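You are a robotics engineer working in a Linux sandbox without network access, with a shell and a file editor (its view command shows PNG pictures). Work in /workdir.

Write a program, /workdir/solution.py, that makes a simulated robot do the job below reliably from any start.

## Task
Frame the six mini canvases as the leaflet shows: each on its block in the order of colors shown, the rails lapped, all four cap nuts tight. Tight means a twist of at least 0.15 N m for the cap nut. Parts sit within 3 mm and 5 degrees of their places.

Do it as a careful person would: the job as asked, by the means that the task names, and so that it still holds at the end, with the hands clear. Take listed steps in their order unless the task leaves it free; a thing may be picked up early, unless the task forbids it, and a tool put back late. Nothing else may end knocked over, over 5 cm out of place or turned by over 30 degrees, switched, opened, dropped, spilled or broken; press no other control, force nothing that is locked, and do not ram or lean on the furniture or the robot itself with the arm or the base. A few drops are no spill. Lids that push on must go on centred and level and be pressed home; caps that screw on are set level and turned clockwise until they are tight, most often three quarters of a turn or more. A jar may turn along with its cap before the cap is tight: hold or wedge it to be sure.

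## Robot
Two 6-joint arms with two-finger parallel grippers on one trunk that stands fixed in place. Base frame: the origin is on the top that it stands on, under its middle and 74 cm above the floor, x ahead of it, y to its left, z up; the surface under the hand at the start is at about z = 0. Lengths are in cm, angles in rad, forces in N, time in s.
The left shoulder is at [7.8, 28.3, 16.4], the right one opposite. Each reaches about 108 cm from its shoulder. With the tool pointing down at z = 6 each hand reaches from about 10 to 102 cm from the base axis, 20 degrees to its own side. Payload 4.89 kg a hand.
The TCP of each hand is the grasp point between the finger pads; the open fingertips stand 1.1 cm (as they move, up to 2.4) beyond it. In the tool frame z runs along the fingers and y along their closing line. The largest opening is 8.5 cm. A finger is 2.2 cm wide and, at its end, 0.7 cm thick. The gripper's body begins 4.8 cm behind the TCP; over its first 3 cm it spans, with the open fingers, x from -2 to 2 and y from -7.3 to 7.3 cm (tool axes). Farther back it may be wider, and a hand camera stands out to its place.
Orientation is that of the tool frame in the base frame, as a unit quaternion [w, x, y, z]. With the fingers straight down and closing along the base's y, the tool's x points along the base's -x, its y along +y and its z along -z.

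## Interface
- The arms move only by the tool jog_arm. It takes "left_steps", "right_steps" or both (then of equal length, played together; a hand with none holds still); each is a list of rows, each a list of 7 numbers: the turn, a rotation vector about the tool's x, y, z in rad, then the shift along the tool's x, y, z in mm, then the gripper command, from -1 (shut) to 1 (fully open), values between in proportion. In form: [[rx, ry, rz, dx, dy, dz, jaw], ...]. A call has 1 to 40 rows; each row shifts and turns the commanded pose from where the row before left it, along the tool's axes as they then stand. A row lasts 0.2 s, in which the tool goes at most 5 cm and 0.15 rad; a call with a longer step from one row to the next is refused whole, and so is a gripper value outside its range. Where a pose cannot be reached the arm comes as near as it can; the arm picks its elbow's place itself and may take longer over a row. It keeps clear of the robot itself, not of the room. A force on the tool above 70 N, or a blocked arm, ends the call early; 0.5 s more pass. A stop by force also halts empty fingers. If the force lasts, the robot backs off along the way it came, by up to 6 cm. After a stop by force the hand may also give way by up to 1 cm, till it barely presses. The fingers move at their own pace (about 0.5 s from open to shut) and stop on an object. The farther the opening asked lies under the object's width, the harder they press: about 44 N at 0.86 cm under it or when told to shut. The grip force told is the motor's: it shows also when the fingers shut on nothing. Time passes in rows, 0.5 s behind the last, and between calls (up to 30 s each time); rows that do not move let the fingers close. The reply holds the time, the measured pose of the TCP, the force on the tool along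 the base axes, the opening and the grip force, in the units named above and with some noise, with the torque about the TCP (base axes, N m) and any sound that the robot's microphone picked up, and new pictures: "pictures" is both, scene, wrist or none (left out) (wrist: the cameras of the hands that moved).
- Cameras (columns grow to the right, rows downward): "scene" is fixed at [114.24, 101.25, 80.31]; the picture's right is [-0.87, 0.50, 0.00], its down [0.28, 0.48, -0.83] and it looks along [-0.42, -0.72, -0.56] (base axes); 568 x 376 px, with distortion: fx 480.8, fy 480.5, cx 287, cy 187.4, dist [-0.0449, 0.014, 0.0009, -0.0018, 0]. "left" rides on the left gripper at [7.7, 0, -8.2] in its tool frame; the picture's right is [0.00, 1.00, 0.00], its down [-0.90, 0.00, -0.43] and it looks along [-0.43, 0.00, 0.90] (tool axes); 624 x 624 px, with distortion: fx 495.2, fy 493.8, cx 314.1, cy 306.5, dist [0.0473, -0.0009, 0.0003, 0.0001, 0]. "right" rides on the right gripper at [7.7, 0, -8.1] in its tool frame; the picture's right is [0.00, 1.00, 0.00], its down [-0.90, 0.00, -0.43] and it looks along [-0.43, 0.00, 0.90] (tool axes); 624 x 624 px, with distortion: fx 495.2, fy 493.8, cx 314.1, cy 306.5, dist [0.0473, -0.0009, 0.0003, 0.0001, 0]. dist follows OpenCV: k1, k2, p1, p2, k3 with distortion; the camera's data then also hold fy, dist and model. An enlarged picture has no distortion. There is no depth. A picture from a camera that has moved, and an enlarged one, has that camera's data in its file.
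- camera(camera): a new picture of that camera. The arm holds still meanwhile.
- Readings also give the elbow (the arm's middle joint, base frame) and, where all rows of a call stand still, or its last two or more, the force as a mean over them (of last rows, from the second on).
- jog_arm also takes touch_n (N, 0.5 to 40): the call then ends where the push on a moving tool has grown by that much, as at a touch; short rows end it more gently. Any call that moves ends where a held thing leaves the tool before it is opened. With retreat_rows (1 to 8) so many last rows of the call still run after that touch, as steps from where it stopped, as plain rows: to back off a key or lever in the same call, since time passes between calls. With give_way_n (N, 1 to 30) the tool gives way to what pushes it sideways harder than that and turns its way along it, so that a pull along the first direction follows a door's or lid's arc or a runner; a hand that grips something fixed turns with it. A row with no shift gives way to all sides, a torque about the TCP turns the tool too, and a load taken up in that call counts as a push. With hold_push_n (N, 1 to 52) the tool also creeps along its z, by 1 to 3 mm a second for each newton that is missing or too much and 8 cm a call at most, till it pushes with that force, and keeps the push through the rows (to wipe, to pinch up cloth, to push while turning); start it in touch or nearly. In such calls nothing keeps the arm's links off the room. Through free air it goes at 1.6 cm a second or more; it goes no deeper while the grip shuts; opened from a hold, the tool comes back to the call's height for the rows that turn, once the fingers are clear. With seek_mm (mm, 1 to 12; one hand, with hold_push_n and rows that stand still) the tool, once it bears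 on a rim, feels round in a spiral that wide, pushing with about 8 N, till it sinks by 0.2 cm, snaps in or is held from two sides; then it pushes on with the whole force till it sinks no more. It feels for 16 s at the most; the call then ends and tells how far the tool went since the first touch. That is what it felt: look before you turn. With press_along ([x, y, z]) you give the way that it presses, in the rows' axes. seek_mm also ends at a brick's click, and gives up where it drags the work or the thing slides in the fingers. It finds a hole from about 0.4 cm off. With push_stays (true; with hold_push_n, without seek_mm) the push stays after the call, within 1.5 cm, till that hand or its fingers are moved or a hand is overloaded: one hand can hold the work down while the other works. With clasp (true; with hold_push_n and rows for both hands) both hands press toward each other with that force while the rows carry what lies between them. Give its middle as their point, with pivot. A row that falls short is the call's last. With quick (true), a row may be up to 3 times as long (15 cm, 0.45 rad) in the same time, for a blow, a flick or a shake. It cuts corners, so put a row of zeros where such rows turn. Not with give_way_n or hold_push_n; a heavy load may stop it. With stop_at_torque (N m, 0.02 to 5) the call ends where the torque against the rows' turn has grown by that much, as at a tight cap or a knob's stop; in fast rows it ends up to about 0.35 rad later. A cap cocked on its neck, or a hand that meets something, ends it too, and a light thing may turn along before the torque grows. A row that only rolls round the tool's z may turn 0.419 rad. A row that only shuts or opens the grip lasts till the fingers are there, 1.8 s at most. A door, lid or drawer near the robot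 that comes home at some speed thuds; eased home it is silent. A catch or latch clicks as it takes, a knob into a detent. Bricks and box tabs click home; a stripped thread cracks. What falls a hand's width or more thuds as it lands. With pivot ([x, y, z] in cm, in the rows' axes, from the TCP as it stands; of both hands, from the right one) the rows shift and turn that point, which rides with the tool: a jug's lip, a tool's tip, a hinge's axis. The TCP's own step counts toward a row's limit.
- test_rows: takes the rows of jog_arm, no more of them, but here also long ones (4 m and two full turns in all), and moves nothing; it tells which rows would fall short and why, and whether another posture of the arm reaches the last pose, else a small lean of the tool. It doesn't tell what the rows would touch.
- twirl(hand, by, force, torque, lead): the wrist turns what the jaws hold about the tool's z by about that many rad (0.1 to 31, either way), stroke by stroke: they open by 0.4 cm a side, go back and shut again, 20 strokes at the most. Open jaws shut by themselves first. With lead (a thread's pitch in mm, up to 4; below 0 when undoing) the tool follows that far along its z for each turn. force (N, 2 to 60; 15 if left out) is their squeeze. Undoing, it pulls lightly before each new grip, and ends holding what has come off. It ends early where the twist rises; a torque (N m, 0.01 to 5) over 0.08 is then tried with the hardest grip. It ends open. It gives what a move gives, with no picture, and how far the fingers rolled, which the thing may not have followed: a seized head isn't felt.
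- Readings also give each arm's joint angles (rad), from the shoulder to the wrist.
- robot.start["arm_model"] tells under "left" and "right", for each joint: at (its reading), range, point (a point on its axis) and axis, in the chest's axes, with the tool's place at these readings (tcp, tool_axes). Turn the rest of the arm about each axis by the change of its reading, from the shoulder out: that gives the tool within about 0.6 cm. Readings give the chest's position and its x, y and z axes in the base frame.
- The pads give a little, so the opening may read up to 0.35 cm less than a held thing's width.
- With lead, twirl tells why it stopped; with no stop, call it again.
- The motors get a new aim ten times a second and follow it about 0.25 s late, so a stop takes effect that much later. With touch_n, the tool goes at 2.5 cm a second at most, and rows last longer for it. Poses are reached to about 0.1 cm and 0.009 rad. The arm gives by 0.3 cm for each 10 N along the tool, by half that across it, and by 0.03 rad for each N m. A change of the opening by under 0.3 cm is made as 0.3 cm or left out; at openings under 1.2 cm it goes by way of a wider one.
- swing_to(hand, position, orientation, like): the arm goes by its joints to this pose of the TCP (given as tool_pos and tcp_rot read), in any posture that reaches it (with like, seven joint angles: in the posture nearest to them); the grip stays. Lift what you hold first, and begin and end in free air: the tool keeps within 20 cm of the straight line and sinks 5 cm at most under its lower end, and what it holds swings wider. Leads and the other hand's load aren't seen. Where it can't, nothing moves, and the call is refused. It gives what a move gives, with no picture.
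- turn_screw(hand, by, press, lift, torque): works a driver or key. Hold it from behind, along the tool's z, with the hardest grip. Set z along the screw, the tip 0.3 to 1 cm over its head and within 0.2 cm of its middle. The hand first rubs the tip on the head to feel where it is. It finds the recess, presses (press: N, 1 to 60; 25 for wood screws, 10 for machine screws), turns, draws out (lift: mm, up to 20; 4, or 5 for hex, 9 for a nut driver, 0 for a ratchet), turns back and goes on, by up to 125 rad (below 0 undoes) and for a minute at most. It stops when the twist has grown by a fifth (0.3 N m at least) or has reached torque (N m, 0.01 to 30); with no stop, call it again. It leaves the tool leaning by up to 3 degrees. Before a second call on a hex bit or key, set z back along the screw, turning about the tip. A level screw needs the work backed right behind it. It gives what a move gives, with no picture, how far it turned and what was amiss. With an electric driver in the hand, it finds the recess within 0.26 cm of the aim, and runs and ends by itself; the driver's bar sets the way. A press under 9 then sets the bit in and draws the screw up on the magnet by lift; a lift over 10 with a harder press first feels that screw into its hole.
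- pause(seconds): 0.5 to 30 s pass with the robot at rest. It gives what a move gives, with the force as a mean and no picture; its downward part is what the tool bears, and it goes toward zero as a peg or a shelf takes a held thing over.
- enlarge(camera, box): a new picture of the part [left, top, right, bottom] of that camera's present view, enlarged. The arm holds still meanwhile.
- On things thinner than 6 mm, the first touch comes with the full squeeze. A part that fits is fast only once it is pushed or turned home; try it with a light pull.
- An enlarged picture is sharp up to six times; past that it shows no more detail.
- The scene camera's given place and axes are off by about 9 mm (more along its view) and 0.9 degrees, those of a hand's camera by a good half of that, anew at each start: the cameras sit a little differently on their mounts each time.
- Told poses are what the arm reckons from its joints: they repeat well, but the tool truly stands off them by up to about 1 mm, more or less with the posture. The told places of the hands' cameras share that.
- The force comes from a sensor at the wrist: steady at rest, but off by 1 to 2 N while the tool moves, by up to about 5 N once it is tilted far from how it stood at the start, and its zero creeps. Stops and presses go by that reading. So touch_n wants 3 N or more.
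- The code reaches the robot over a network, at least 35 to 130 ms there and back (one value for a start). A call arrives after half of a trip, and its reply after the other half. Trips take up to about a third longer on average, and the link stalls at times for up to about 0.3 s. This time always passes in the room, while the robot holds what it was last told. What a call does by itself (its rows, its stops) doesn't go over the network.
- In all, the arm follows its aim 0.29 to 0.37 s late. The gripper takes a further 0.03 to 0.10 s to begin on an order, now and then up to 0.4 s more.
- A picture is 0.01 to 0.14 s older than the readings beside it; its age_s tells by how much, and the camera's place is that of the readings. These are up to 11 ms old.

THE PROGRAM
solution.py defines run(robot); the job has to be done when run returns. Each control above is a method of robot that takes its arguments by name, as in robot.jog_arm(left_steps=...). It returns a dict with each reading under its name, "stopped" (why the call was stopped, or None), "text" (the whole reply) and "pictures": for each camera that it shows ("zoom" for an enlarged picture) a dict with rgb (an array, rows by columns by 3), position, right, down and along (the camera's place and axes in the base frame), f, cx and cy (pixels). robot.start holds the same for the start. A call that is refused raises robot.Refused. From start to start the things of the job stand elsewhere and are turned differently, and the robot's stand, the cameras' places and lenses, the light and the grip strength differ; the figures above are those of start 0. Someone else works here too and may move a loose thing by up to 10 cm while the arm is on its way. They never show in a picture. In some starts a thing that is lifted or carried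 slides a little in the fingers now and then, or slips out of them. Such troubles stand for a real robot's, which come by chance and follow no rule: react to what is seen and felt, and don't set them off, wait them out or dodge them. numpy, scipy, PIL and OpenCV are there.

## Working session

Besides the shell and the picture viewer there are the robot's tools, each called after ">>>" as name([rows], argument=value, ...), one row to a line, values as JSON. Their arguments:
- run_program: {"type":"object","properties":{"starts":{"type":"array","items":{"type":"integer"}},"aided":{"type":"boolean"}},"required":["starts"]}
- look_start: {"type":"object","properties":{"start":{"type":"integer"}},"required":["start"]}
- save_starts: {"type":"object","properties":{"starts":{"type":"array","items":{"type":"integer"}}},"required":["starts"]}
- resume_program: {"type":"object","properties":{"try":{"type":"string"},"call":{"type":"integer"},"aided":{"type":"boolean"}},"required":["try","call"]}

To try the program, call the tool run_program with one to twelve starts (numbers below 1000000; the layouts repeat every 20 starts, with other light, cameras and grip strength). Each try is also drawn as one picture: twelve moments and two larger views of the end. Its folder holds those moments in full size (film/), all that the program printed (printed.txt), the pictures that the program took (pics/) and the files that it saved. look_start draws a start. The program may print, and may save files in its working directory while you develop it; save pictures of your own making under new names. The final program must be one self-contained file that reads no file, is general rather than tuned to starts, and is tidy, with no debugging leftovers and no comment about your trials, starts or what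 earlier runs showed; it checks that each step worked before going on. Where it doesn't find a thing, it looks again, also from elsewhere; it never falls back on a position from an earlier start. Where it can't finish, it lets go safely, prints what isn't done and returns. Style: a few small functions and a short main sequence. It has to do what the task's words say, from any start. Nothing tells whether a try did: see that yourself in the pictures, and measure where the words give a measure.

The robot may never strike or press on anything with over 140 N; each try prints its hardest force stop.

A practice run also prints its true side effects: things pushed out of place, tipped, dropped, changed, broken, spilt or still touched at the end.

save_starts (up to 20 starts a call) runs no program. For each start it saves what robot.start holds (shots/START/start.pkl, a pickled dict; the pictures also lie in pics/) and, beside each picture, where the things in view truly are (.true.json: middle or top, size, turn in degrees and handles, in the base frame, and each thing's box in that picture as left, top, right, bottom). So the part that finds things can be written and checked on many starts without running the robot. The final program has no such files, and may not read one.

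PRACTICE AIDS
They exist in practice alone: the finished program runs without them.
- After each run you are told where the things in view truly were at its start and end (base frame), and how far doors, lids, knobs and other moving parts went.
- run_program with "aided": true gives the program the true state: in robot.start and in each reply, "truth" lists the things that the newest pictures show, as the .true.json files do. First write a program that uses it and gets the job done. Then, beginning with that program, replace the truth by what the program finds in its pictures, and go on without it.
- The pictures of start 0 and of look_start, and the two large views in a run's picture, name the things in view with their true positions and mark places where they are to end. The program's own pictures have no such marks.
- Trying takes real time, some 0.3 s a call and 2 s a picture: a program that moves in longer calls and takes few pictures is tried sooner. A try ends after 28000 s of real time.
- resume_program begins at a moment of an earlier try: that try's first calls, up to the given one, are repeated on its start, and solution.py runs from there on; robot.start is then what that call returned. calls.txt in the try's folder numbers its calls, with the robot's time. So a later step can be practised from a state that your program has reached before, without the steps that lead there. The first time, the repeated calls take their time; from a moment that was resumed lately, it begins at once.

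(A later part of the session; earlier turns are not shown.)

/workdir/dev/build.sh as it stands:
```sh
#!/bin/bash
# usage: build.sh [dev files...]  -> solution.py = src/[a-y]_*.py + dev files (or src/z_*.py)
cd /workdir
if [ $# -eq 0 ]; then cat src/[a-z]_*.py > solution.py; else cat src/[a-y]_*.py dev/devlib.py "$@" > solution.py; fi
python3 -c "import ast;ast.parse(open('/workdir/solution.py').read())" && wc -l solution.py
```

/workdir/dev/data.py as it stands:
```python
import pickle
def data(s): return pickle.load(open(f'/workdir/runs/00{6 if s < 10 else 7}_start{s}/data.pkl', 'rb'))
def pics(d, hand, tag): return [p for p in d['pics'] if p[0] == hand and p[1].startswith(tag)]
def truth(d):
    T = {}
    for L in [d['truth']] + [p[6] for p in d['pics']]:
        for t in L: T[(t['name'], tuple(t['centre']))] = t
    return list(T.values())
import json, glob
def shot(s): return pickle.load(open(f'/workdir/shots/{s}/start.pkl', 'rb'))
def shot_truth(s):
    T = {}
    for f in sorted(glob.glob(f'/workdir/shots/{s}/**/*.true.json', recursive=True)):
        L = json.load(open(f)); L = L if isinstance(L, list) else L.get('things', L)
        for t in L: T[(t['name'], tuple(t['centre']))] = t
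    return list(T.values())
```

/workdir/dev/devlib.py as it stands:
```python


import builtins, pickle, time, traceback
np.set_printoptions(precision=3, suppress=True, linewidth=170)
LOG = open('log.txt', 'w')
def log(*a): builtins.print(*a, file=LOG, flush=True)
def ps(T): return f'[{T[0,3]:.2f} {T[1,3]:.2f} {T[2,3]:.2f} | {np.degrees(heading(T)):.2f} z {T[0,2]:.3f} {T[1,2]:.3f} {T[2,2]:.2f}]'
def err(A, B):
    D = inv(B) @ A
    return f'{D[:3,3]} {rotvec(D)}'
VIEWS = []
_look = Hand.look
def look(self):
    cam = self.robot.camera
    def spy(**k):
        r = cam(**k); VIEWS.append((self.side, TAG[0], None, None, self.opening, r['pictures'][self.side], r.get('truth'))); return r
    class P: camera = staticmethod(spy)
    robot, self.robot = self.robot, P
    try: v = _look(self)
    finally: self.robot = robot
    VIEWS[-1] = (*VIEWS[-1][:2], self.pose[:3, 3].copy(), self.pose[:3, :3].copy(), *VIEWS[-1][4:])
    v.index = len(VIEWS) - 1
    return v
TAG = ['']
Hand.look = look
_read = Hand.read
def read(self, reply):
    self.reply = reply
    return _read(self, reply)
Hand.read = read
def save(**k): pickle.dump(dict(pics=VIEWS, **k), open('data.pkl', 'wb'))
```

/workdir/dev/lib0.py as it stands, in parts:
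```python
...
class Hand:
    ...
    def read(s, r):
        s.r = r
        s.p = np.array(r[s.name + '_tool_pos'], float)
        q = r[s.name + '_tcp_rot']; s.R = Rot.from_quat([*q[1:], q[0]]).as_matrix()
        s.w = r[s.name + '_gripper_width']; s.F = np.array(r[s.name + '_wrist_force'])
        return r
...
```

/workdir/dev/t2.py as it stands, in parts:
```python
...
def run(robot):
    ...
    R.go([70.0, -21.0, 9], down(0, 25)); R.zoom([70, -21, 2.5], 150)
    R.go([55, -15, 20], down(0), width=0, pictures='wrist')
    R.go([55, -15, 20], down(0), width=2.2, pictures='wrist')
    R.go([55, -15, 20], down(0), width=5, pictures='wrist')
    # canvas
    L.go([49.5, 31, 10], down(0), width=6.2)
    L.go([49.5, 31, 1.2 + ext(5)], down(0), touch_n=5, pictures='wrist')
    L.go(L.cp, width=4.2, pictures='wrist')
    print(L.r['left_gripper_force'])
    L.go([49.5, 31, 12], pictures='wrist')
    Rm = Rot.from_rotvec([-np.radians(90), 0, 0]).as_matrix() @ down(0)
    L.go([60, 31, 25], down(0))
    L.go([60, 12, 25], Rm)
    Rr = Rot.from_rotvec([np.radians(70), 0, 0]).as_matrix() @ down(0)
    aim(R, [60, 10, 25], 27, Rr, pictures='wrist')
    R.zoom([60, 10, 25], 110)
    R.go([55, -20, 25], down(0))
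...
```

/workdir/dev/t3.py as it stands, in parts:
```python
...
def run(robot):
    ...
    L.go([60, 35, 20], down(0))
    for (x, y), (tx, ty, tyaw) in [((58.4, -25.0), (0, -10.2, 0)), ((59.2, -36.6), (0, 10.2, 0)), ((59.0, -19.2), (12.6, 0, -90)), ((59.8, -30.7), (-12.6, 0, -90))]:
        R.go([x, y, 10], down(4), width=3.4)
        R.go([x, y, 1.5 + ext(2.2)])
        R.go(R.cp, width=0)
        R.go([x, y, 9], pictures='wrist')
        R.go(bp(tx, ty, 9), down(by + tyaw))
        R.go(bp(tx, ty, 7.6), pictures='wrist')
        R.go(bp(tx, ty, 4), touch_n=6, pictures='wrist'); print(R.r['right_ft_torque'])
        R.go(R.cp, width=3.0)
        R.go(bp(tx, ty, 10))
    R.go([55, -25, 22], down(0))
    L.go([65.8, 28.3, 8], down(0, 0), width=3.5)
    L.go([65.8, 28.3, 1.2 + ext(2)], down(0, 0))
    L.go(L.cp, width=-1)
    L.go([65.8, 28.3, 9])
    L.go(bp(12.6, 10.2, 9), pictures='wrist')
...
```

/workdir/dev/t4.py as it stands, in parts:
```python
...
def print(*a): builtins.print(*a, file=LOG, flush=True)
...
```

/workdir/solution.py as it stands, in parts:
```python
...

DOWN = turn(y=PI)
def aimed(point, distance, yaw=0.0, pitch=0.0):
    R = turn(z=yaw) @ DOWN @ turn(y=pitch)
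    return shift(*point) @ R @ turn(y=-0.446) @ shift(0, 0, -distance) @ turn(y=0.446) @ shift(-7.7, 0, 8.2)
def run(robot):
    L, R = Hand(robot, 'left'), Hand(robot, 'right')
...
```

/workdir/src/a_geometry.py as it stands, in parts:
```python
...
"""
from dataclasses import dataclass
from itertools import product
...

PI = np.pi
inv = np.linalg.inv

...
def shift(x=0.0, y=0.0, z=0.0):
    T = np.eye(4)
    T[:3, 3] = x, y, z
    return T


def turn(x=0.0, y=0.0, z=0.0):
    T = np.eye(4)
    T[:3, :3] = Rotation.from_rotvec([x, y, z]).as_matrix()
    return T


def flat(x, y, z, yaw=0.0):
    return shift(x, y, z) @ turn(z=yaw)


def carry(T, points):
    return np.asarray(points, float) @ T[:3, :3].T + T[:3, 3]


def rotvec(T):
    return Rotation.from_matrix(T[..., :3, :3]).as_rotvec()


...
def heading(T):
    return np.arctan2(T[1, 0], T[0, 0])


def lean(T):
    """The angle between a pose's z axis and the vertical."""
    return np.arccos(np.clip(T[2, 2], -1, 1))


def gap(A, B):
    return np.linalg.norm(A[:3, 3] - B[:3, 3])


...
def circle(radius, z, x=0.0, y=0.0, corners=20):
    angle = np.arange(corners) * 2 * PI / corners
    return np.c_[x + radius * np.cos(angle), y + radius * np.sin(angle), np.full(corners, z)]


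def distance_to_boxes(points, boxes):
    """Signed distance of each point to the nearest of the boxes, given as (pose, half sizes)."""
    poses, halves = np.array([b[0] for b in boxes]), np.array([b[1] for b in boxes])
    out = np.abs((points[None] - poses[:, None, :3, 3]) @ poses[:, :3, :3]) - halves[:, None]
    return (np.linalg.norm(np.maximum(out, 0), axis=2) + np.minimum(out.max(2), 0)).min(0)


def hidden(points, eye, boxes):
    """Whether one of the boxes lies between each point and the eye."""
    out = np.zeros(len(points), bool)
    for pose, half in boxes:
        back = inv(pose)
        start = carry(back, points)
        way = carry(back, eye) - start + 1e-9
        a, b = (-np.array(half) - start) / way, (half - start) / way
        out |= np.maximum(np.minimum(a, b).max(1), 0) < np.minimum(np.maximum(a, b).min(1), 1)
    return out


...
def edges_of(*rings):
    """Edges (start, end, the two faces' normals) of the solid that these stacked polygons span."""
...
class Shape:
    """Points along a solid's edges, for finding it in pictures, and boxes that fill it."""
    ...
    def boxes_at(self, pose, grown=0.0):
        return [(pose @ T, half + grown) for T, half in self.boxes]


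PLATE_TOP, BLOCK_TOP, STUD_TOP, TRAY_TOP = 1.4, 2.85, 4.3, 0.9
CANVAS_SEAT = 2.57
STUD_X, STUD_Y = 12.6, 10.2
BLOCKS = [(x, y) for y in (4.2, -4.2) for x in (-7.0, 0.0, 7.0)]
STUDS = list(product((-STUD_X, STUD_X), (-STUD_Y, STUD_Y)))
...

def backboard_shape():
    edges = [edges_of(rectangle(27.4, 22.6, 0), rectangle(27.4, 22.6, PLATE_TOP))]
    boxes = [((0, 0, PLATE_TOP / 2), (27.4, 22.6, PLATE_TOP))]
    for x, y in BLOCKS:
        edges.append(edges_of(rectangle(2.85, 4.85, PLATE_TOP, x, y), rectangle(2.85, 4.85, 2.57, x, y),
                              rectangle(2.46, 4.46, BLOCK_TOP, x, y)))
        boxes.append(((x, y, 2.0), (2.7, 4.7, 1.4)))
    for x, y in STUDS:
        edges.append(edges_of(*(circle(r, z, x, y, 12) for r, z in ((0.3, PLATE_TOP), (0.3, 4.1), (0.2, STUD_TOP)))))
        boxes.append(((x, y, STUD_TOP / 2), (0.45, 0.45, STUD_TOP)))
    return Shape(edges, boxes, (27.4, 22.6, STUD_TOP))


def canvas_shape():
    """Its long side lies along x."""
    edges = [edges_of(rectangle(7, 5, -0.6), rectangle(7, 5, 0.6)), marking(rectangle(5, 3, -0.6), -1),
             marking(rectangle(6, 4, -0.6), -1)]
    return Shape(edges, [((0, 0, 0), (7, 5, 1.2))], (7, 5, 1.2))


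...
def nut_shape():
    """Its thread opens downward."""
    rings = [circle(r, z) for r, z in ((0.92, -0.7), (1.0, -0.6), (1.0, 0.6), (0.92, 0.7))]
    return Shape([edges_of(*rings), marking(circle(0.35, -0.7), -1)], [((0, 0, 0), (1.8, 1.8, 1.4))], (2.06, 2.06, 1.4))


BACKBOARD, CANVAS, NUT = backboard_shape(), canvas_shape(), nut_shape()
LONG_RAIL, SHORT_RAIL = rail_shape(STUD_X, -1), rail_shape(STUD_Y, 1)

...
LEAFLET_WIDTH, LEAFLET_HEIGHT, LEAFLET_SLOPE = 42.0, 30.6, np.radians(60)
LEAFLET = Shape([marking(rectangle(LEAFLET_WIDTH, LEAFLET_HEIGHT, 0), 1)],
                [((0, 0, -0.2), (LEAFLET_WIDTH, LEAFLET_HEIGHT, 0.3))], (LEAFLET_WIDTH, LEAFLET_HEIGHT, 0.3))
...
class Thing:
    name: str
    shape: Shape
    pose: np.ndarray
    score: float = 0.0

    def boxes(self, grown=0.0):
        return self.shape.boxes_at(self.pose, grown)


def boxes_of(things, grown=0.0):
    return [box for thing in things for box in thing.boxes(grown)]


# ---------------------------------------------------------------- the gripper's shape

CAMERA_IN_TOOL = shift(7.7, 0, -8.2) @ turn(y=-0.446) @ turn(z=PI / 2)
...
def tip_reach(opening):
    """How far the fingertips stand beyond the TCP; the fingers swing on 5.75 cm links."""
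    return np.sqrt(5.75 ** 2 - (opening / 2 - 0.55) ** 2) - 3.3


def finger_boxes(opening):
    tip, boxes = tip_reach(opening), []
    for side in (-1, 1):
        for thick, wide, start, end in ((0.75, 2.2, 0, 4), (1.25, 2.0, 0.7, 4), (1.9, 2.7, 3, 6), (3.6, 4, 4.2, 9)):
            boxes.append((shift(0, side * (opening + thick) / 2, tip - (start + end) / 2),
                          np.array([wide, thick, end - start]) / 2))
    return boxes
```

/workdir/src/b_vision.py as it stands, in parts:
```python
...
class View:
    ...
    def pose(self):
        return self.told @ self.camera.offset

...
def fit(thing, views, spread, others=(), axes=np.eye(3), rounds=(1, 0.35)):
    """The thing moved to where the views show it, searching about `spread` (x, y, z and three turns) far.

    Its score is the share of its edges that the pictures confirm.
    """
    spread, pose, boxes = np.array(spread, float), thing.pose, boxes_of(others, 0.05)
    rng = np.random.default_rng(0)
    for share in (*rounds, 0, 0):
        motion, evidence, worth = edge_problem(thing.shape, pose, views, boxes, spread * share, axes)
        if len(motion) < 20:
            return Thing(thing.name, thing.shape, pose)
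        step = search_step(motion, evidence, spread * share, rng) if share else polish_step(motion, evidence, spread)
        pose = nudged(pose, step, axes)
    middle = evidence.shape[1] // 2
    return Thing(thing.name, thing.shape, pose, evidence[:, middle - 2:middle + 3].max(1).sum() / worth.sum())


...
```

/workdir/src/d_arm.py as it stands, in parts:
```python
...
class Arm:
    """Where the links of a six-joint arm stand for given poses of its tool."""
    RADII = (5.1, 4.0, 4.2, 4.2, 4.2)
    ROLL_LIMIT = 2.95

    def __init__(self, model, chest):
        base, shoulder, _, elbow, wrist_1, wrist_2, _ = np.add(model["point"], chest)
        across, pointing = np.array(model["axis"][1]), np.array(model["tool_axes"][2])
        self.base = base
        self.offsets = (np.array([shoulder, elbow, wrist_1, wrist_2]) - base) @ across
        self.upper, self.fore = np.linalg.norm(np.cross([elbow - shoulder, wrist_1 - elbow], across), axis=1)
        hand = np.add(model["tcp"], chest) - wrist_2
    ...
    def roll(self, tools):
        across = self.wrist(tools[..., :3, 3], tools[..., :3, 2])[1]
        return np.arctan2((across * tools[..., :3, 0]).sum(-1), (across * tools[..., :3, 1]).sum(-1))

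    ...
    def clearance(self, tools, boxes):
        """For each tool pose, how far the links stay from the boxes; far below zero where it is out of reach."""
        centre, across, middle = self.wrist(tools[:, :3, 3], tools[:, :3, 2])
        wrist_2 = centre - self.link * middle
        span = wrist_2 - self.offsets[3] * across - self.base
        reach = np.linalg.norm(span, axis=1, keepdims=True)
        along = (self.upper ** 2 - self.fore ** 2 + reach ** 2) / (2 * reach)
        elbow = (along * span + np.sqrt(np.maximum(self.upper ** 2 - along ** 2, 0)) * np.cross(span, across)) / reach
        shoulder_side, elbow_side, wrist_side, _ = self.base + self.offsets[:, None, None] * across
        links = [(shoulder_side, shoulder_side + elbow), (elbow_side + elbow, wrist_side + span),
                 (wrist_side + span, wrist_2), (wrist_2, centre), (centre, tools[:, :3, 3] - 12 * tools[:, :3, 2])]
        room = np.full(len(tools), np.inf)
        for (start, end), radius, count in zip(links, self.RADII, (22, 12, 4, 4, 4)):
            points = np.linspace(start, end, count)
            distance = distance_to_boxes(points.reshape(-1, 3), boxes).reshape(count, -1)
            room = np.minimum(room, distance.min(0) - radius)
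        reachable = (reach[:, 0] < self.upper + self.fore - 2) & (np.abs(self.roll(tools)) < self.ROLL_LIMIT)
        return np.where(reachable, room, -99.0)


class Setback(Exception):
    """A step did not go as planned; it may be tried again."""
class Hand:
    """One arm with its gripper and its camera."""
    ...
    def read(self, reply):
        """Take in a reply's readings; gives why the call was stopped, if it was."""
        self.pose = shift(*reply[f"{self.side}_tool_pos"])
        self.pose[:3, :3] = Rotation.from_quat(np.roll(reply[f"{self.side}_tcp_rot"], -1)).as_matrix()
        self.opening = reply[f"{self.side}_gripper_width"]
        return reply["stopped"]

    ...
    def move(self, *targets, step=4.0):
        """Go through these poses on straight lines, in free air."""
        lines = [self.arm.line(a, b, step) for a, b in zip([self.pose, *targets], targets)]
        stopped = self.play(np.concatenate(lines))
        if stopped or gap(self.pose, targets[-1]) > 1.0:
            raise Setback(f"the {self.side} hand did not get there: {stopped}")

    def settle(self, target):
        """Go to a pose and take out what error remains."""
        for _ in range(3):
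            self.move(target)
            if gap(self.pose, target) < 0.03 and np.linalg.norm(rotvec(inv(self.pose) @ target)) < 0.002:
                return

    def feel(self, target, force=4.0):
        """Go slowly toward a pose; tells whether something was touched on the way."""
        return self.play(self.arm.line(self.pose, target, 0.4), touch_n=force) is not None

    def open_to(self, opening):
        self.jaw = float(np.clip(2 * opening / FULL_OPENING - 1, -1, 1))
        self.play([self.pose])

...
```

```bash
cd /workdir
python3 - <<'E'
s=open('src/d_arm.py').read()
a=s.index('    def settle('); b=s.index('    def feel(')
s=s[:a]+'''    def settle(self, target, points=((0, 0, 0),)):
        """Bring these points of the tool closely to where they are at the target.

        The joints ignore tiny corrections, so each approach starts from a little way off.
        """
        for _ in range(4):
            self.play([shift(0.3, 0.3, 0.6) @ target @ turn(0.015, 0.015, 0.03), target, target, target])
            if np.abs(carry(self.pose, points) - carry(target, points))[:, :2].max() < 0.04:
                return

'''+s[b:]
s=s.replace('''        links = [(shoulder_side, shoulder_side + elbow), (elbow_side + elbow, wrist_side + span),
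                 (wrist_side + span, wrist_2), (wrist_2, centre), (centre, tools[:, :3, 3] - 12 * tools[:, :3, 2])]
        room = np.full(len(tools), np.inf)
        for (start, end), radius, count in zip(links, self.RADII, (22, 12, 4, 4, 4)):
''','''        palm, camera, knuckle, other_knuckle = (tools[:, :3] @ [[0, 8, 0, 0], [0, 0, 4.5, -4.5], [-11, -9, -6, -6], [1] * 4]).transpose(2, 0, 1)
        links = [(shoulder_side, shoulder_side + elbow, 5.1, 22), (elbow_side + elbow, wrist_side + span, 4.0, 12),
                 (wrist_side + span, wrist_2, 4.2, 4), (wrist_2, centre, 4.2, 4), (centre, palm, 4.2, 4),
                 (camera, camera, 3.0, 1), (knuckle, other_knuckle, 2.2, 3)]
        room = np.full(len(tools), np.inf)
        for start, end, radius, count in links:
''').replace("    RADII = (5.1, 4.0, 4.2, 4.2, 4.2)\n","")
open('src/d_arm.py','w').write(s)

s=open('src/a_geometry.py').read()
s=s.replace('''PI = np.pi
''','''PI = np.pi
''').replace('''def carry(T, points):''','''DOWN = turn(y=PI)
CORNERS = np.array(list(product((-1, 1), repeat=3)))


def carry(T, points):''')
s=s.replace('''def hidden(points''','''def corners_of(boxes):
    return np.concatenate([carry(pose, CORNERS * half) for pose, half in boxes])


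def hidden(points''')
s=s.replace('''    def boxes(self, grown=0.0):
        return self.shape.boxes_at(self.pose, grown)
''','''    def boxes(self, grown=0.0):
        return self.shape.boxes_at(self.pose, grown)

    def points(self):
        return carry(self.pose, self.shape.points)

    def at(self, pose, score=None):
        return replace(self, pose=pose, score=self.score if score is None else score)
''').replace("from dataclasses import dataclass","from dataclasses import dataclass, replace")
s=s.replace('''    score: float = 0.0
''','''    score: float = 0.0
    colour: np.ndarray = None
''')
s=s.replace('''BACKBOARD, CANVAS, NUT = backboard_shape(), canvas_shape(), nut_shape()''','''BACKBOARD, CANVAS, NUT = backboard_shape(), canvas_shape(), nut_shape()
STUD = Shape([stud_edges(0, 0, 2.4)] * 4, [((0, 0, STUD_TOP / 2), (0.45, 0.45, STUD_TOP))], (0.6, 0.6, STUD_TOP))''')
s=s.replace('''        edges.append(edges_of(*(circle(r, z, x, y, 12) for r, z in ((0.3, PLATE_TOP), (0.3, 4.1), (0.2, STUD_TOP)))))
''','''        edges.append(stud_edges(x, y, PLATE_TOP))
''').replace('''def backboard_shape():''','''def stud_edges(x, y, foot):
    return edges_of(*(circle(r, z, x, y, 12) for r, z in ((0.3, foot), (0.3, 4.1), (0.2, STUD_TOP))))


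def backboard_shape():''')
s+='''

def gripper_boxes(opening):
    """The fingers, the body and the camera."""
    return [*finger_boxes(opening), (shift(0, 0, -12), np.array([3.8, 4.5, 4.2])), (shift(7, 0, -9.5), np.array([3.2, 2.5, 2.5]))]


def placed(pose, boxes):
    return [(pose @ T, half) for T, half in boxes]
'''
open('src/a_geometry.py','w').write(s)
s=open('src/b_vision.py').read()
s=s.replace("return Thing(thing.name, thing.shape, pose)","return thing.at(pose, 0.0)").replace("return Thing(thing.name, thing.shape, pose, evidence[:, middle - 2:middle + 3].max(1).sum() / worth.sum())","return thing.at(pose, evidence[:, middle - 2:middle + 3].max(1).sum() / worth.sum())")
open('src/b_vision.py','w').write(s)
E
cat > src/e_plan.py <<'E'


# ---------------------------------------------------------------- choosing how to hold a part

@dataclass(frozen=True)
class Handling:
    """How one kind of part is held and set in."""
    spins: int  # ways to turn the grip about the part's upright axis
    twins: int  # turns about that axis that leave the part as it was
    offsets: tuple  # where the grip may lie from the part's middle, toward the camera
    tips: float  # how far the fingertips stay above the part's underside
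    entry: float  # how high over its seat the part first meets the frame
    sight: tuple  # where the tool waits, from its final pose, to see both the part and its seat


# A rail is held near one end, so that the camera sees that end and its stud.
HANDLING = {CANVAS: Handling(4, 2, (0, -1.3, 1.3), 0.3, 0.9, (-5, 0, -4.6)),
            LONG_RAIL: Handling(2, 2, (STUD_X - 6, STUD_X - 4.5), 1.0, 2.9, (0, 3.5, -4.6)),
            SHORT_RAIL: Handling(2, 2, (STUD_Y - 6, STUD_Y - 4.5), 1.0, 1.9, (0, 3.5, -4.6)),
            NUT: Handling(24, 24, (0,), 0.3, 0.9, (-3, 0, -3.4))}
HOVER = 6.0
LEAFLET_ROOM = 0.8


@dataclass
class Grip:
    """A way to take a part: by which hand, with the tool at `hold` in the part's frame."""
    hand: Hand
    part: Thing
    hold: np.ndarray
    width: float
    opening: float
    cost: float

    @property
    def tool(self):
        return self.part.pose @ self.hold


def room(boxes, things):
    """How far the boxes stay from the things, up to 1 cm."""
    corners = corners_of(boxes)
    points = np.concatenate([thing.points() for thing in things])
    points = points[((points > corners.min(0) - 1) & (points < corners.max(0) + 1)).all(1)]
    return min(distance_to_boxes(points, boxes).min(initial=1.0), distance_to_boxes(corners, boxes_of(things)).min())


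def holds(part):
    """Tool poses in the part's frame that put the pads flat on it, with its width there and a cost."""
    shape, handling = part.shape, HANDLING[part.shape]
    faces = [turn(x=k * PI / 2) for k in range(4 if shape in (LONG_RAIL, SHORT_RAIL) else 1)]
    floor = part.points()[:, 2].min()
    for face, spin, tilt in product(faces, range(handling.spins), range(-8 if shape is NUT else -1, 8 if shape is NUT else 2)):
        hold = face @ turn(z=2 * PI * spin / handling.spins) @ turn(y=PI + tilt * PI / 8)
        tool = part.pose @ hold
        if tool[2, 2] > -0.68 or (shape is NUT and tilt and abs(tool[2, 1]) > 0.1):
            continue
        width = shape.size[0] if shape is NUT else np.abs(hold[:3, 1]) @ shape.size
        axis = np.abs(hold[:3, 2]).argmax()
        square = abs(hold[axis, 2])
        bite = (shape.size[axis] / 2 - handling.tips - 1.1 * np.sqrt(1 - min(square, 1) ** 2)) / square
        for offset in handling.offsets:
            grip = hold @ shift(offset, 0, min(bite, 0.45) - tip_reach(width))
            sunk = floor + 0.22 - corners_of(placed(part.pose @ grip, finger_boxes(width)))[:, 2].min()
            cost = 4 * (1 + tool[2, 2]) + 0.5 * abs(offset - handling.offsets[0]) + 0.8 * (width > 6)
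            yield grip @ shift(z=max(sunk, 0) / tool[2, 2]), width, cost + 4 * max(sunk, 0)


def grips(part, hands, others, leaflet):
    """All the ways to take the part that leave room for the fingers, best first."""
    found = []
    for hold, width, cost in holds(part):
        tool = part.pose @ hold
        if corners_of(placed(tool, gripper_boxes(width)[-2:]))[:, 2].min() < TRAY_TOP + 0.5:
            continue
        for play in (1.1, 0.5):
            spare = room(placed(tool, gripper_boxes(width + play)), others)
            if spare > 0.3:
                break
        for hand in hands:
            total = cost + (play < 1) + 8 * max(0.3 - spare, 0) + reach_cost(hand, tool[None], leaflet)[0]
            if spare > -0.1 and total < 50:
                found.append(Grip(hand, part, hold, width, width + play, total))
    return sorted(found, key=lambda grip: grip.cost)


def reach_cost(hand, tools, leaflet):
    """What speaks against these tool poses: a long reach, a wound-up wrist, the leaflet in the way."""
    clear = hand.arm.clearance(tools, leaflet.boxes())
    far = np.linalg.norm(tools[:, :3, 3] - hand.arm.base, axis=1)
    return 0.01 * far + 0.2 * np.abs(hand.arm.roll(tools)) + np.where(clear < LEAFLET_ROOM, 3 - 0.6 * clear, 0)


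def best_move(options, goals_for, others, leaflet):
    """The best pair of a grip and a pose to bring the part to, or None; goals_for(grip) lists (pose, cost)."""
    moves = []
    for grip in options:
        goals = goals_for(grip)
        if goals:
            tools = np.array([goal for goal, _ in goals]) @ grip.hold
            costs = grip.cost + reach_cost(grip.hand, tools, leaflet) + [cost for _, cost in goals]
            costs += 0.15 * np.abs(grip.hand.arm.roll(tools) - grip.hand.arm.roll(grip.tool))
            moves += [(cost, grip, goal) for cost, (goal, _) in zip(costs, goals) if cost < 50]
    for _, grip, goal in sorted(moves, key=lambda move: move[0])[:400]:
        if room(placed(goal @ grip.hold, gripper_boxes(grip.width + 0.5)), others) > -0.1:
            return grip, goal
    return None


def seat_goals(grip, seat):
    """The part's poses in its seat, if this grip can bring it there."""
    shape = grip.part.shape
    if grip.hold[2, 2] > (-0.99 if shape is NUT else -0.9):
        return []
    twins = HANDLING[shape].twins
    return [(seat @ turn(z=2 * PI * k / twins), 0.0) for k in range(twins)]
E
cat > src/f_bench.py <<'E'


# ---------------------------------------------------------------- the work bench

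class Unfinished(Exception):
    """The job cannot be carried on."""


ON_TABLE = (0.5, 0.5, 0.1, 0.003, 0.003, 0.02)
LOOSE = (0.5, 0.5, 0.3, 0.08, 0.08, 0.08)
IN_HAND = (0.5, 0.1, 0.3, 0.01, 0.08, 0.015)
SURE = 0.5


def aimed(point, distance, yaw=0.0, pitch=0.0):
    """The tool pose whose camera looks at the point from this far."""
    facing = turn(z=yaw) @ DOWN @ turn(y=pitch)
    return shift(*point) @ facing @ shift(*-carry(CAMERA_IN_TOOL, [0, 0, distance]))


class Bench:
    """The two hands, and all that is known of the things on the table."""

    def __init__(self, robot):
        self.robot = robot
        self.right, self.left = self.hands = Hand(robot, "right"), Hand(robot, "left")
        self.board = self.leaflet = None
        self.loose, self.seated = [], []

    def fixed(self):
        """The backboard and what sits on it."""
        return [self.board, *(part.at(self.board.pose @ part.pose) for part in self.seated)]

    def others(self, part):
        return [*self.fixed(), *(other for other in self.loose if other is not part)]

    def park(self, hand):
        rest = flat(42, np.sign(hand.arm.base[1]) * 42, 32) @ DOWN
        if gap(hand.pose, rest) > 1:
            hand.move(shift(z=max(14 - hand.pose[2, 3], 0)) @ hand.pose, rest)

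    def travel(self, hand, target):
        """Bring a hand to a pose above the work, with the other hand out of the way."""
        self.park(self.left if hand is self.right else self.right)
        hand.move(target)

    def look(self, hand, pose):
        self.travel(hand, pose)
        return hand.look()

    def calibrate(self, hand):
        middle = self.board.pose[:3, 3] + [0, 0, 2]
        poses = [aimed(middle + [dx, dy, 0], distance, yaw) for dx, dy, distance, yaw in
                 ((-2, -7, 32, 0), (0, 0, 21, -1.4), (0, 0, 30, -1.4), (-2, 7, 32, 0), (0, 0, 30, 1.4), (0, 0, 21, 1.4))]
        self.make_room(hand, poses)
        self.board, misfit = calibrate(hand.camera, [self.look(hand, pose) for pose in poses], self.board)
        return misfit

    def make_room(self, hand, poses):
        pass


def pick(bench, grip):
    """Take the part, after a close look at it; gives the grip as it was made."""
    hand, others = grip.hand, bench.others(grip.part)
    hand.open_to(grip.opening)
    view = bench.look(hand, grip.tool @ shift(z=-HOVER))
    part = fit(grip.part, [view], LOOSE, others)
    log('pick', part.name, hand.side, f'{part.score:.2f}', ps(part.pose), 'moved', err(part.pose, grip.part.pose), 'view', view.index, f'w {grip.width:.2f} {grip.opening:.2f}')
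    if part.score < SURE:
        raise Setback(f"the {part.name} is not where it was")
    if lean(part.pose) < 0.12:
        part = fit(part.at(flat(*part.pose[:3, 3], heading(part.pose))), [view], (0.1, 0.1, 0.1, 0, 0, 0.02 * (part.shape is not NUT)), others, rounds=())
        log('  flat', f'{part.score:.2f}', ps(part.pose))
    bench.loose.remove(grip.part)
    grip = replace(grip, part=part)
    hand.settle(grip.tool @ shift(z=-2.5))
    touched = hand.feel(grip.tool)
    log('  at', touched, err(hand.pose, grip.tool))
    if touched and gap(hand.pose, grip.tool) > 0.25:
        raise Setback(f"the fingers met something beside the {part.name}")
    hand.open_to(grip.width - 0.9)
    log('  shut', hand.opening, hand.reply[hand.side + '_gripper_force'], hand.reply[hand.side + '_wrist_force'])
    if abs(hand.opening - grip.width + 0.1) > 0.35:
        raise Setback(f"the fingers missed the {part.name}")
    grip.hold = inv(part.pose) @ hand.pose
    hand.move(shift(z=HOVER + 0.5) @ hand.pose, step=2)
    return grip


def line_up(bench, grip, seat):
    """See the held part and its seat in one picture; gives the tool's pose with the part seated."""
    hand, shape = grip.hand, grip.part.shape
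    tool = bench.board.pose @ seat @ grip.hold
    inward = np.sign(tool[:3, 1] @ (bench.board.pose - tool)[:3, 3])
    level = tool[:3, :3] @ (np.array(HANDLING[shape].sight) * [1, inward, 0])
    view = bench.look(hand, shift(*level[:2], -HANDLING[shape].sight[2]) @ tool)
    held = fit(grip.part.at(hand.pose @ inv(grip.hold)), [view], IN_HAND, axes=hand.pose[:3, :3])
    board = fit(bench.board, [view], ON_TABLE, [held, *bench.fixed()[1:]])
    log('  held', f'{held.score:.2f}', err(inv(hand.pose) @ held.pose, inv(grip.hold)), ps(inv(hand.pose) @ held.pose), 'view', view.index)
    log('  board', f'{board.score:.2f}', ps(board.pose))
    grip.hold = inv(held.pose) @ hand.pose
    bench.board = board.at(flat(*board.pose[:2, 3], 0, heading(board.pose)))
    goal = board.pose @ seat
    if shape is NUT:
        stud = fit(Thing("stud", STUD, flat(*goal[:2, 3], board.pose[2, 3])), [view], (0.15, 0.15, 0.02, 0, 0, 0), [held, *bench.fixed()[1:]])
        log('  stud', f'{stud.score:.2f}', stud.pose[:3, 3] - goal[:3, 3])
        goal[:2, 3] = stud.pose[:2, 3]
    return goal @ grip.hold


def lower(bench, grip, seat):
    hand, shape = grip.hand, grip.part.shape
    for attempt in range(3):
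        tool = line_up(bench, grip, seat)
        ends = carry(inv(grip.hold), [[side * shape.size[0] / 2, 0, 0] for side in (-1, 1)])
        above = shift(z=HANDLING[shape].entry + 0.5) @ tool
        hand.move(shift(z=1) @ above)
        hand.settle(above, ends)
        log('  above', err(hand.pose, above))
        touched = hand.feel(shift(*(tool[:3, 3] - above[:3, 3] - [0, 0, 0.3])) @ hand.pose)
        log('  down', touched, err(hand.pose, tool), hand.reply[hand.side + '_wrist_force'], hand.reply[hand.side + '_ft_torque'], hand.opening)
        if shape is NUT or hand.pose[2, 3] < tool[2, 3] + 0.2:
            return tool
        hand.move(shift(z=1) @ above, step=1)
    raise Setback(f"the {grip.part.name} does not go in")


def let_go(grip):
    hand = grip.hand
    hand.open_to(grip.width + 0.5)
    hand.move(hand.pose @ shift(z=-2), step=1)
    hand.move(shift(z=4) @ hand.pose)


def check(bench, grip, seat):
    view = grip.hand.look()
    want = bench.board.pose @ seat
    part = fit(grip.part.at(want), [view], (0.3, 0.3, 0.3, 0.04, 0.04, 0.04), bench.fixed()[1:])
    log('  check', f'{part.score:.2f}', err(part.pose, want), 'view', view.index, 't', grip.hand.reply['time'])
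    bench.seated.append(part.at(seat))
E
cat > dev/seed.py <<'E'

def truth_things(T):
    out = []
    for t in T:
        n = t['name']
        if 'canvas' in n and t['tilt'] < 5: out.append(Thing(n, CANVAS, flat(*t['centre'], np.radians(t['yaw'] + 90))))
        if 'rail' in n and t['tilt'] < 5: out.append(Thing(n, LONG_RAIL if 'long' in n else SHORT_RAIL, flat(*t['centre'], np.radians(t['yaw']))))
        if 'nut' in n and t['tilt'] < 5: out.append(Thing(n, NUT, flat(*t['centre'], 0)))
    return out
def leaflet_pose(x, y, yaw):
    return flat(x, y, 0, np.radians(yaw)) @ shift(0, -9.65, 0) @ turn(x=LEAFLET_SLOPE) @ shift(0, LEAFLET_HEIGHT / 2, 0)
E
cat > dev/e2.py <<'E'

def run(robot):
    try: main(robot)
    except Exception: log(traceback.format_exc())
    save()
def main(robot):
    b = Bench(robot); L, R = b.left, b.right
    T = robot.start['truth']
    b.park(L); b.park(R)
    TAG[0] = 'leaf'; b.look(R, aimed((23, 3, 13), 52, 2.5, -0.45))
    lf = [t for t in VIEWS[-1][6] if 'leaf' in t['name']][0]
    b.leaflet = Thing('leaflet', LEAFLET, leaflet_pose(*lf['centre'][:2], lf['yaw']))
    TAG[0] = 'zone'
    for h, s in ((R, -1), (L, 1)):
        for y in (3, 20, 38): b.look(h, flat(46, s * y, 28) @ DOWN)
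    B = [t for t in T if 'backb' in t['name']][0]
    b.board = Thing('backboard', BACKBOARD, flat(*B['centre'][:2], 0, np.radians(B['yaw'])))
    TAG[0] = 'cal'
    for h in (R, L): log('cal', h.side, b.calibrate(h), ps(b.board.pose), h.camera.offset[:3, 3], rotvec(h.camera.offset))
    b.loose = truth_things(T)
    TAG[0] = 'work'
    jobs = [(c, flat(*BLOCKS[i], CANVAS_SEAT, PI / 2)) for c, i in (('orange', 2), ('pink', 1), ('purple', 0), ('blue', 5), ('teal', 4), ('yellow', 3))]
    jobs += [('long', flat(0, s * STUD_Y, 2.4, 0)) for s in (1, -1)] + [('short', flat(s * STUD_X, 0, 2.4, PI / 2)) for s in (1, -1)]
    jobs += [('nut', flat(x, y, 4.1)) for x, y in STUDS]
    for name, seat in jobs:
        part = [p for p in b.loose if name in p.name][0]
        t0 = time.time()
        grip, goal = best_move(grips(part, b.hands, b.others(part), b.leaflet), lambda g: seat_goals(g, b.board.pose @ seat), b.fixed(), b.leaflet)
        log(f'plan {time.time() - t0:.1f}s')
        seat = inv(b.board.pose) @ goal
        grip = pick(b, grip); h = grip.hand
        tool = lower(b, grip, seat)
        if name == 'nut':
            h.look()
            for k in range(3):
                h.read(robot.twirl(hand=h.side, by=20, force=20, torque=0.25, lead=1.0))
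                log('  twirl', err(h.pose, tool), h.reply['text'].replace('\n', ' ; '))
                if h.reply['stopped']: break
            h.jaw = 2 * (grip.width + .8) / 8.5 - 1
        let_go(grip); check(b, grip, seat)
    b.park(L); b.park(R)
E
dev/build.sh dev/seed.py dev/e2.py
```

```text
950 solution.py
```

>>> run_program(starts=[14], aided=true)

```text
start 14: the program ran to its end; ended at 10 s after 4 calls; force stops 0; side effects: none; picture: runs/010_start14/film.png
truly, at the start (base frame, cm): frame backboard middle [54.7, -0.1, 2.2], turned -173.0 degrees; long rail middle [55.3, -37.4, 1.9], turned 176.0 degrees; short rail middle [56.8, -31.7, 1.9], turned 176.0 degrees; long rail middle [56.2, -25.8, 1.9], turned 176.0 degrees; short rail middle [57.6, -20.1, 1.9], turned 176.0 degrees; purple mini canvas middle [44.5, 31.0, 1.5], turned 90.0 degrees; pink mini canvas middle [55.5, 39.5, 1.5], turned 90.0 degrees; orange mini canvas middle [44.5, 22.5, 1.5], turned 90.0 degrees; yellow mini canvas middle [55.6, 25.3, 1.5], turned 88.0 degrees; teal mini canvas middle [44.5, 39.5, 1.5], turned 90.0 degrees; blue mini canvas middle [64.7, 34.8, 1.5], turned 70.0 degrees; cap nut middle [63.7, 24.2, 1.6], turned -33.0 degrees; cap nut middle [66.6, 19.6, 1.6], turned 149.0 degrees; cap nut middle [61.9, 19.2, 1.6], turned 104.0 degrees; cap nut middle [62.0, 41.4, 1.6], turned 105.0 degrees; parts board middle [52.5, 31.0, 0.5], turned 90.0 degrees
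truly, at the end (base frame, cm): frame backboard middle [54.7, -0.1, 2.2], turned -173.0 degrees; long rail middle [55.3, -37.4, 1.9], turned 176.0 degrees; short rail middle [56.8, -31.7, 1.9], turned 176.0 degrees; long rail middle [56.2, -25.8, 1.9], turned 176.0 degrees; short rail middle [57.6, -20.1, 1.9], turned 176.0 degrees; purple mini canvas middle [44.5, 31.0, 1.5], turned 90.0 degrees; pink mini canvas middle [55.5, 39.5, 1.5], turned 90.0 degrees; orange mini canvas middle [44.5, 22.5, 1.5], turned 90.0 degrees; yellow mini canvas middle [55.6, 25.3, 1.5], turned 88.0 degrees; teal mini canvas middle [44.5, 39.5, 1.5], turned 90.0 degrees; blue mini canvas middle [64.7, 34.8, 1.5], turned 70.0 degrees; cap nut middle [63.7, 24.2, 1.6], turned -33.0 degrees; cap nut middle [66.6, 19.6, 1.6], turned 149.0 degrees; cap nut middle [61.9, 19.2, 1.6], turned 104.0 degrees; cap nut middle [62.0, 41.4, 1.6], turned 105.0 degrees; parts board middle [52.5, 31.0, 0.5], turned 90.0 degrees
```

```bash
cd /workdir && cut -c1-900 runs/010_start14/log.txt
```

```text
Traceback (most recent call last):
  File "solution.py", line 912, in run
    try: main(robot)
         ~~~~^^^^^^^
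  File "solution.py", line 920, in main
    lf = [t for t in VIEWS[-1][6] if 'leaf' in t['name']][0]
         ~~~~~~~~~~~~~~~~~~~~~~~~~~~~~~~~~~~~~~~~~~~~~~~~^^^
IndexError: list index out of range
```

```bash
cd /workdir && python3 - <<'E'
s=open('dev/e2.py').read()
s=s.replace("lf = [t for t in VIEWS[-1][6] if 'leaf' in t['name']][0]","lf = dict(centre=[23.3, -1.9], yaw=87)")
open('dev/e2.py','w').write(s)
E
dev/build.sh dev/seed.py dev/e2.py
cat > dev/t_plan.py <<'E'
from common import *
exec(open('/workdir/dev/seed.py').read())
class Rb: start = shot(14)
b = Bench(Rb); T = data(14)['truth']
b.leaflet = Thing('leaflet', LEAFLET, leaflet_pose(23.3, -1.9, 87))
B = [t for t in T if 'backb' in t['name']][0]
b.board = Thing('backboard', BACKBOARD, flat(*B['centre'][:2], 0, np.radians(B['yaw']))); b.loose = truth_things(T)
jobs = [(c, flat(*BLOCKS[i], CANVAS_SEAT, PI / 2)) for c, i in (('orange', 2), ('pink', 1), ('purple', 0), ('blue', 5), ('teal', 4), ('yellow', 3))]
jobs += [('long', flat(0, s * STUD_Y, 2.4, 0)) for s in (1, -1)] + [('short', flat(s * STUD_X, 0, 2.4, PI / 2)) for s in (1, -1)]
jobs += [('nut', flat(x, y, 4.1)) for x, y in STUDS]
for name, seat in jobs:
    part = [p for p in b.loose if name in p.name][0]; t0 = time.time()
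    G = grips(part, b.hands, b.others(part), b.leaflet)
    m = best_move(G, lambda g: seat_goals(g, b.board.pose @ seat), b.fixed(), b.leaflet)
    if m is None: print(name, len(G), None)
    else:
        g, goal = m; print(name, len(G), g.hand.side, f'{g.cost:.2f}', g.hold[:3, 3], g.hold[:3, 2], g.opening, g.hand.arm.roll(g.tool), g.hand.arm.roll(goal @ g.hold), f'{time.time()-t0:.1f}')
    b.loose.remove(part); b.seated.append(part.at(seat))
E
cd dev && python3 t_plan.py
```

```text
950 solution.py
orange 64 left 0.48 [ 0.    -0.     1.809] [-0.  0. -1.] 6.100000000000001 -0.15322057222926794 0.8222696635638915 0.1
pink 41 left 0.56 [ 0.    -0.     1.809] [-0.  0. -1.] 6.100000000000001 0.22313978881834026 0.8937563597629967 0.1
purple 57 left 0.43 [ 0.    -0.     1.809] [-0.  0. -1.] 6.100000000000001 0.06276913467590753 0.955218155496996 0.1
blue 42 left 0.70 [ 0.    -0.     1.809] [-0.  0. -1.] 6.100000000000001 0.45546202180602596 0.9328728366857035 0.1
teal 52 left 0.47 [ 0.    -0.     1.809] [-0.  0. -1.] 6.100000000000001 0.2896340555633441 1.002036154022375 0.1
yellow 53 left 0.55 [ 0.    -0.     1.809] [-0.  0. -1.] 6.100000000000001 -0.03104925665995474 1.0596463141046268 0.1
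long 10 right 0.47 [ 6.6   -0.     2.424] [-0.  0. -1.] 3.300000000000004 -0.1293189480054577 0.24335097578737921 0.0
long 15 right 0.51 [ 6.6   -0.     2.424] [-0.  0. -1.] 3.300000000000004 0.14329532528192127 0.568574830446207 0.0
short 12 right 0.49 [ 4.2   -0.     2.424] [-0.  0. -1.] 3.300000000000003 0.008873281368373447 -1.1778529573128091 0.0
short 20 right 0.59 [ 4.2   -0.     2.424] [-0.  0. -1.] 3.300000000000003 0.2484767002355863 -1.3107760987820254 0.0
nut 168 left 0.63 [-0.    0.    2.03] [ 0.  0. -1.] 3.16 -0.07553950863067169 -0.12956391115162424 0.2
nut 164 left 0.69 [-0.    0.    2.03] [ 0.  0. -1.] 3.16 -0.14520836057704725 -0.11300932737458863 0.3
nut 171 left 0.65 [-0.    0.    2.03] [ 0.  0. -1.] 3.16 -0.1635206482494358 -0.08255802888037247 0.2
nut 120 left 0.58 [-0.   -0.    2.03] [ 0.  0. -1.] 3.16 -0.03104535777428236 -0.09322274046721382 0.2
```

>>> run_program(starts=[14], aided=true)

```text
start 14: the program ran to its end; ended at 282 s after 193 calls; force stops 0; side effects: none; picture: runs/011_start14/film.png
truly, at the start (base frame, cm): frame backboard middle [54.7, -0.1, 2.2], turned -173.0 degrees; long rail middle [55.3, -37.4, 1.9], turned 176.0 degrees; short rail middle [56.8, -31.7, 1.9], turned 176.0 degrees; long rail middle [56.2, -25.8, 1.9], turned 176.0 degrees; short rail middle [57.6, -20.1, 1.9], turned 176.0 degrees; purple mini canvas middle [44.5, 31.0, 1.5], turned 90.0 degrees; pink mini canvas middle [55.5, 39.5, 1.5], turned 90.0 degrees; orange mini canvas middle [44.5, 22.5, 1.5], turned 90.0 degrees; yellow mini canvas middle [55.6, 25.3, 1.5], turned 88.0 degrees; teal mini canvas middle [44.5, 39.5, 1.5], turned 90.0 degrees; blue mini canvas middle [64.7, 34.8, 1.5], turned 70.0 degrees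; cap nut middle [63.7, 24.2, 1.6], turned -33.0 degrees; cap nut middle [66.6, 19.6, 1.6], turned 149.0 degrees; cap nut middle [61.9, 19.2, 1.6], turned 104.0 degrees; cap nut middle [62.0, 41.4, 1.6], turned 105.0 degrees; parts board middle [52.5, 31.0, 0.5], turned 90.0 degrees
truly, at the end (base frame, cm): frame backboard middle [54.7, 0.0, 2.2], turned -173.0 degrees; long rail middle [55.9, -10.1, 2.4], turned -174.0 degrees; short rail middle [56.8, -31.7, 1.9], turned 176.0 degrees; long rail middle [55.4, -26.1, 1.9], turned 176.0 degrees; short rail middle [57.6, -20.1, 1.9], turned 176.0 degrees; purple mini canvas middle [62.1, -3.3, 2.6], turned 7.0 degrees; pink mini canvas middle [55.2, -4.1, 2.6], turned 7.0 degrees; orange mini canvas middle [48.3, -4.9, 2.6], turned 7.0 degrees; yellow mini canvas middle [61.1, 5.1, 2.6], turned 7.0 degrees; teal mini canvas middle [54.2, 4.2, 2.6], turned 7.0 degrees; blue mini canvas middle [47.3, 3.4, 2.6], turned 7.0 degrees; cap nut middle [63.7, 24.2, 1.6], turned -33.0 degrees; cap nut middle [66.6, 19.6, 1.6], turned 149.0 degrees; cap nut middle [61.9, 19.2, 1.6], turned 104.0 degrees; cap nut middle [62.0, 41.4, 1.6], turned 105.0 degrees; parts board middle [56.0, -28.7, 0.5], turned 86.0 degrees
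```

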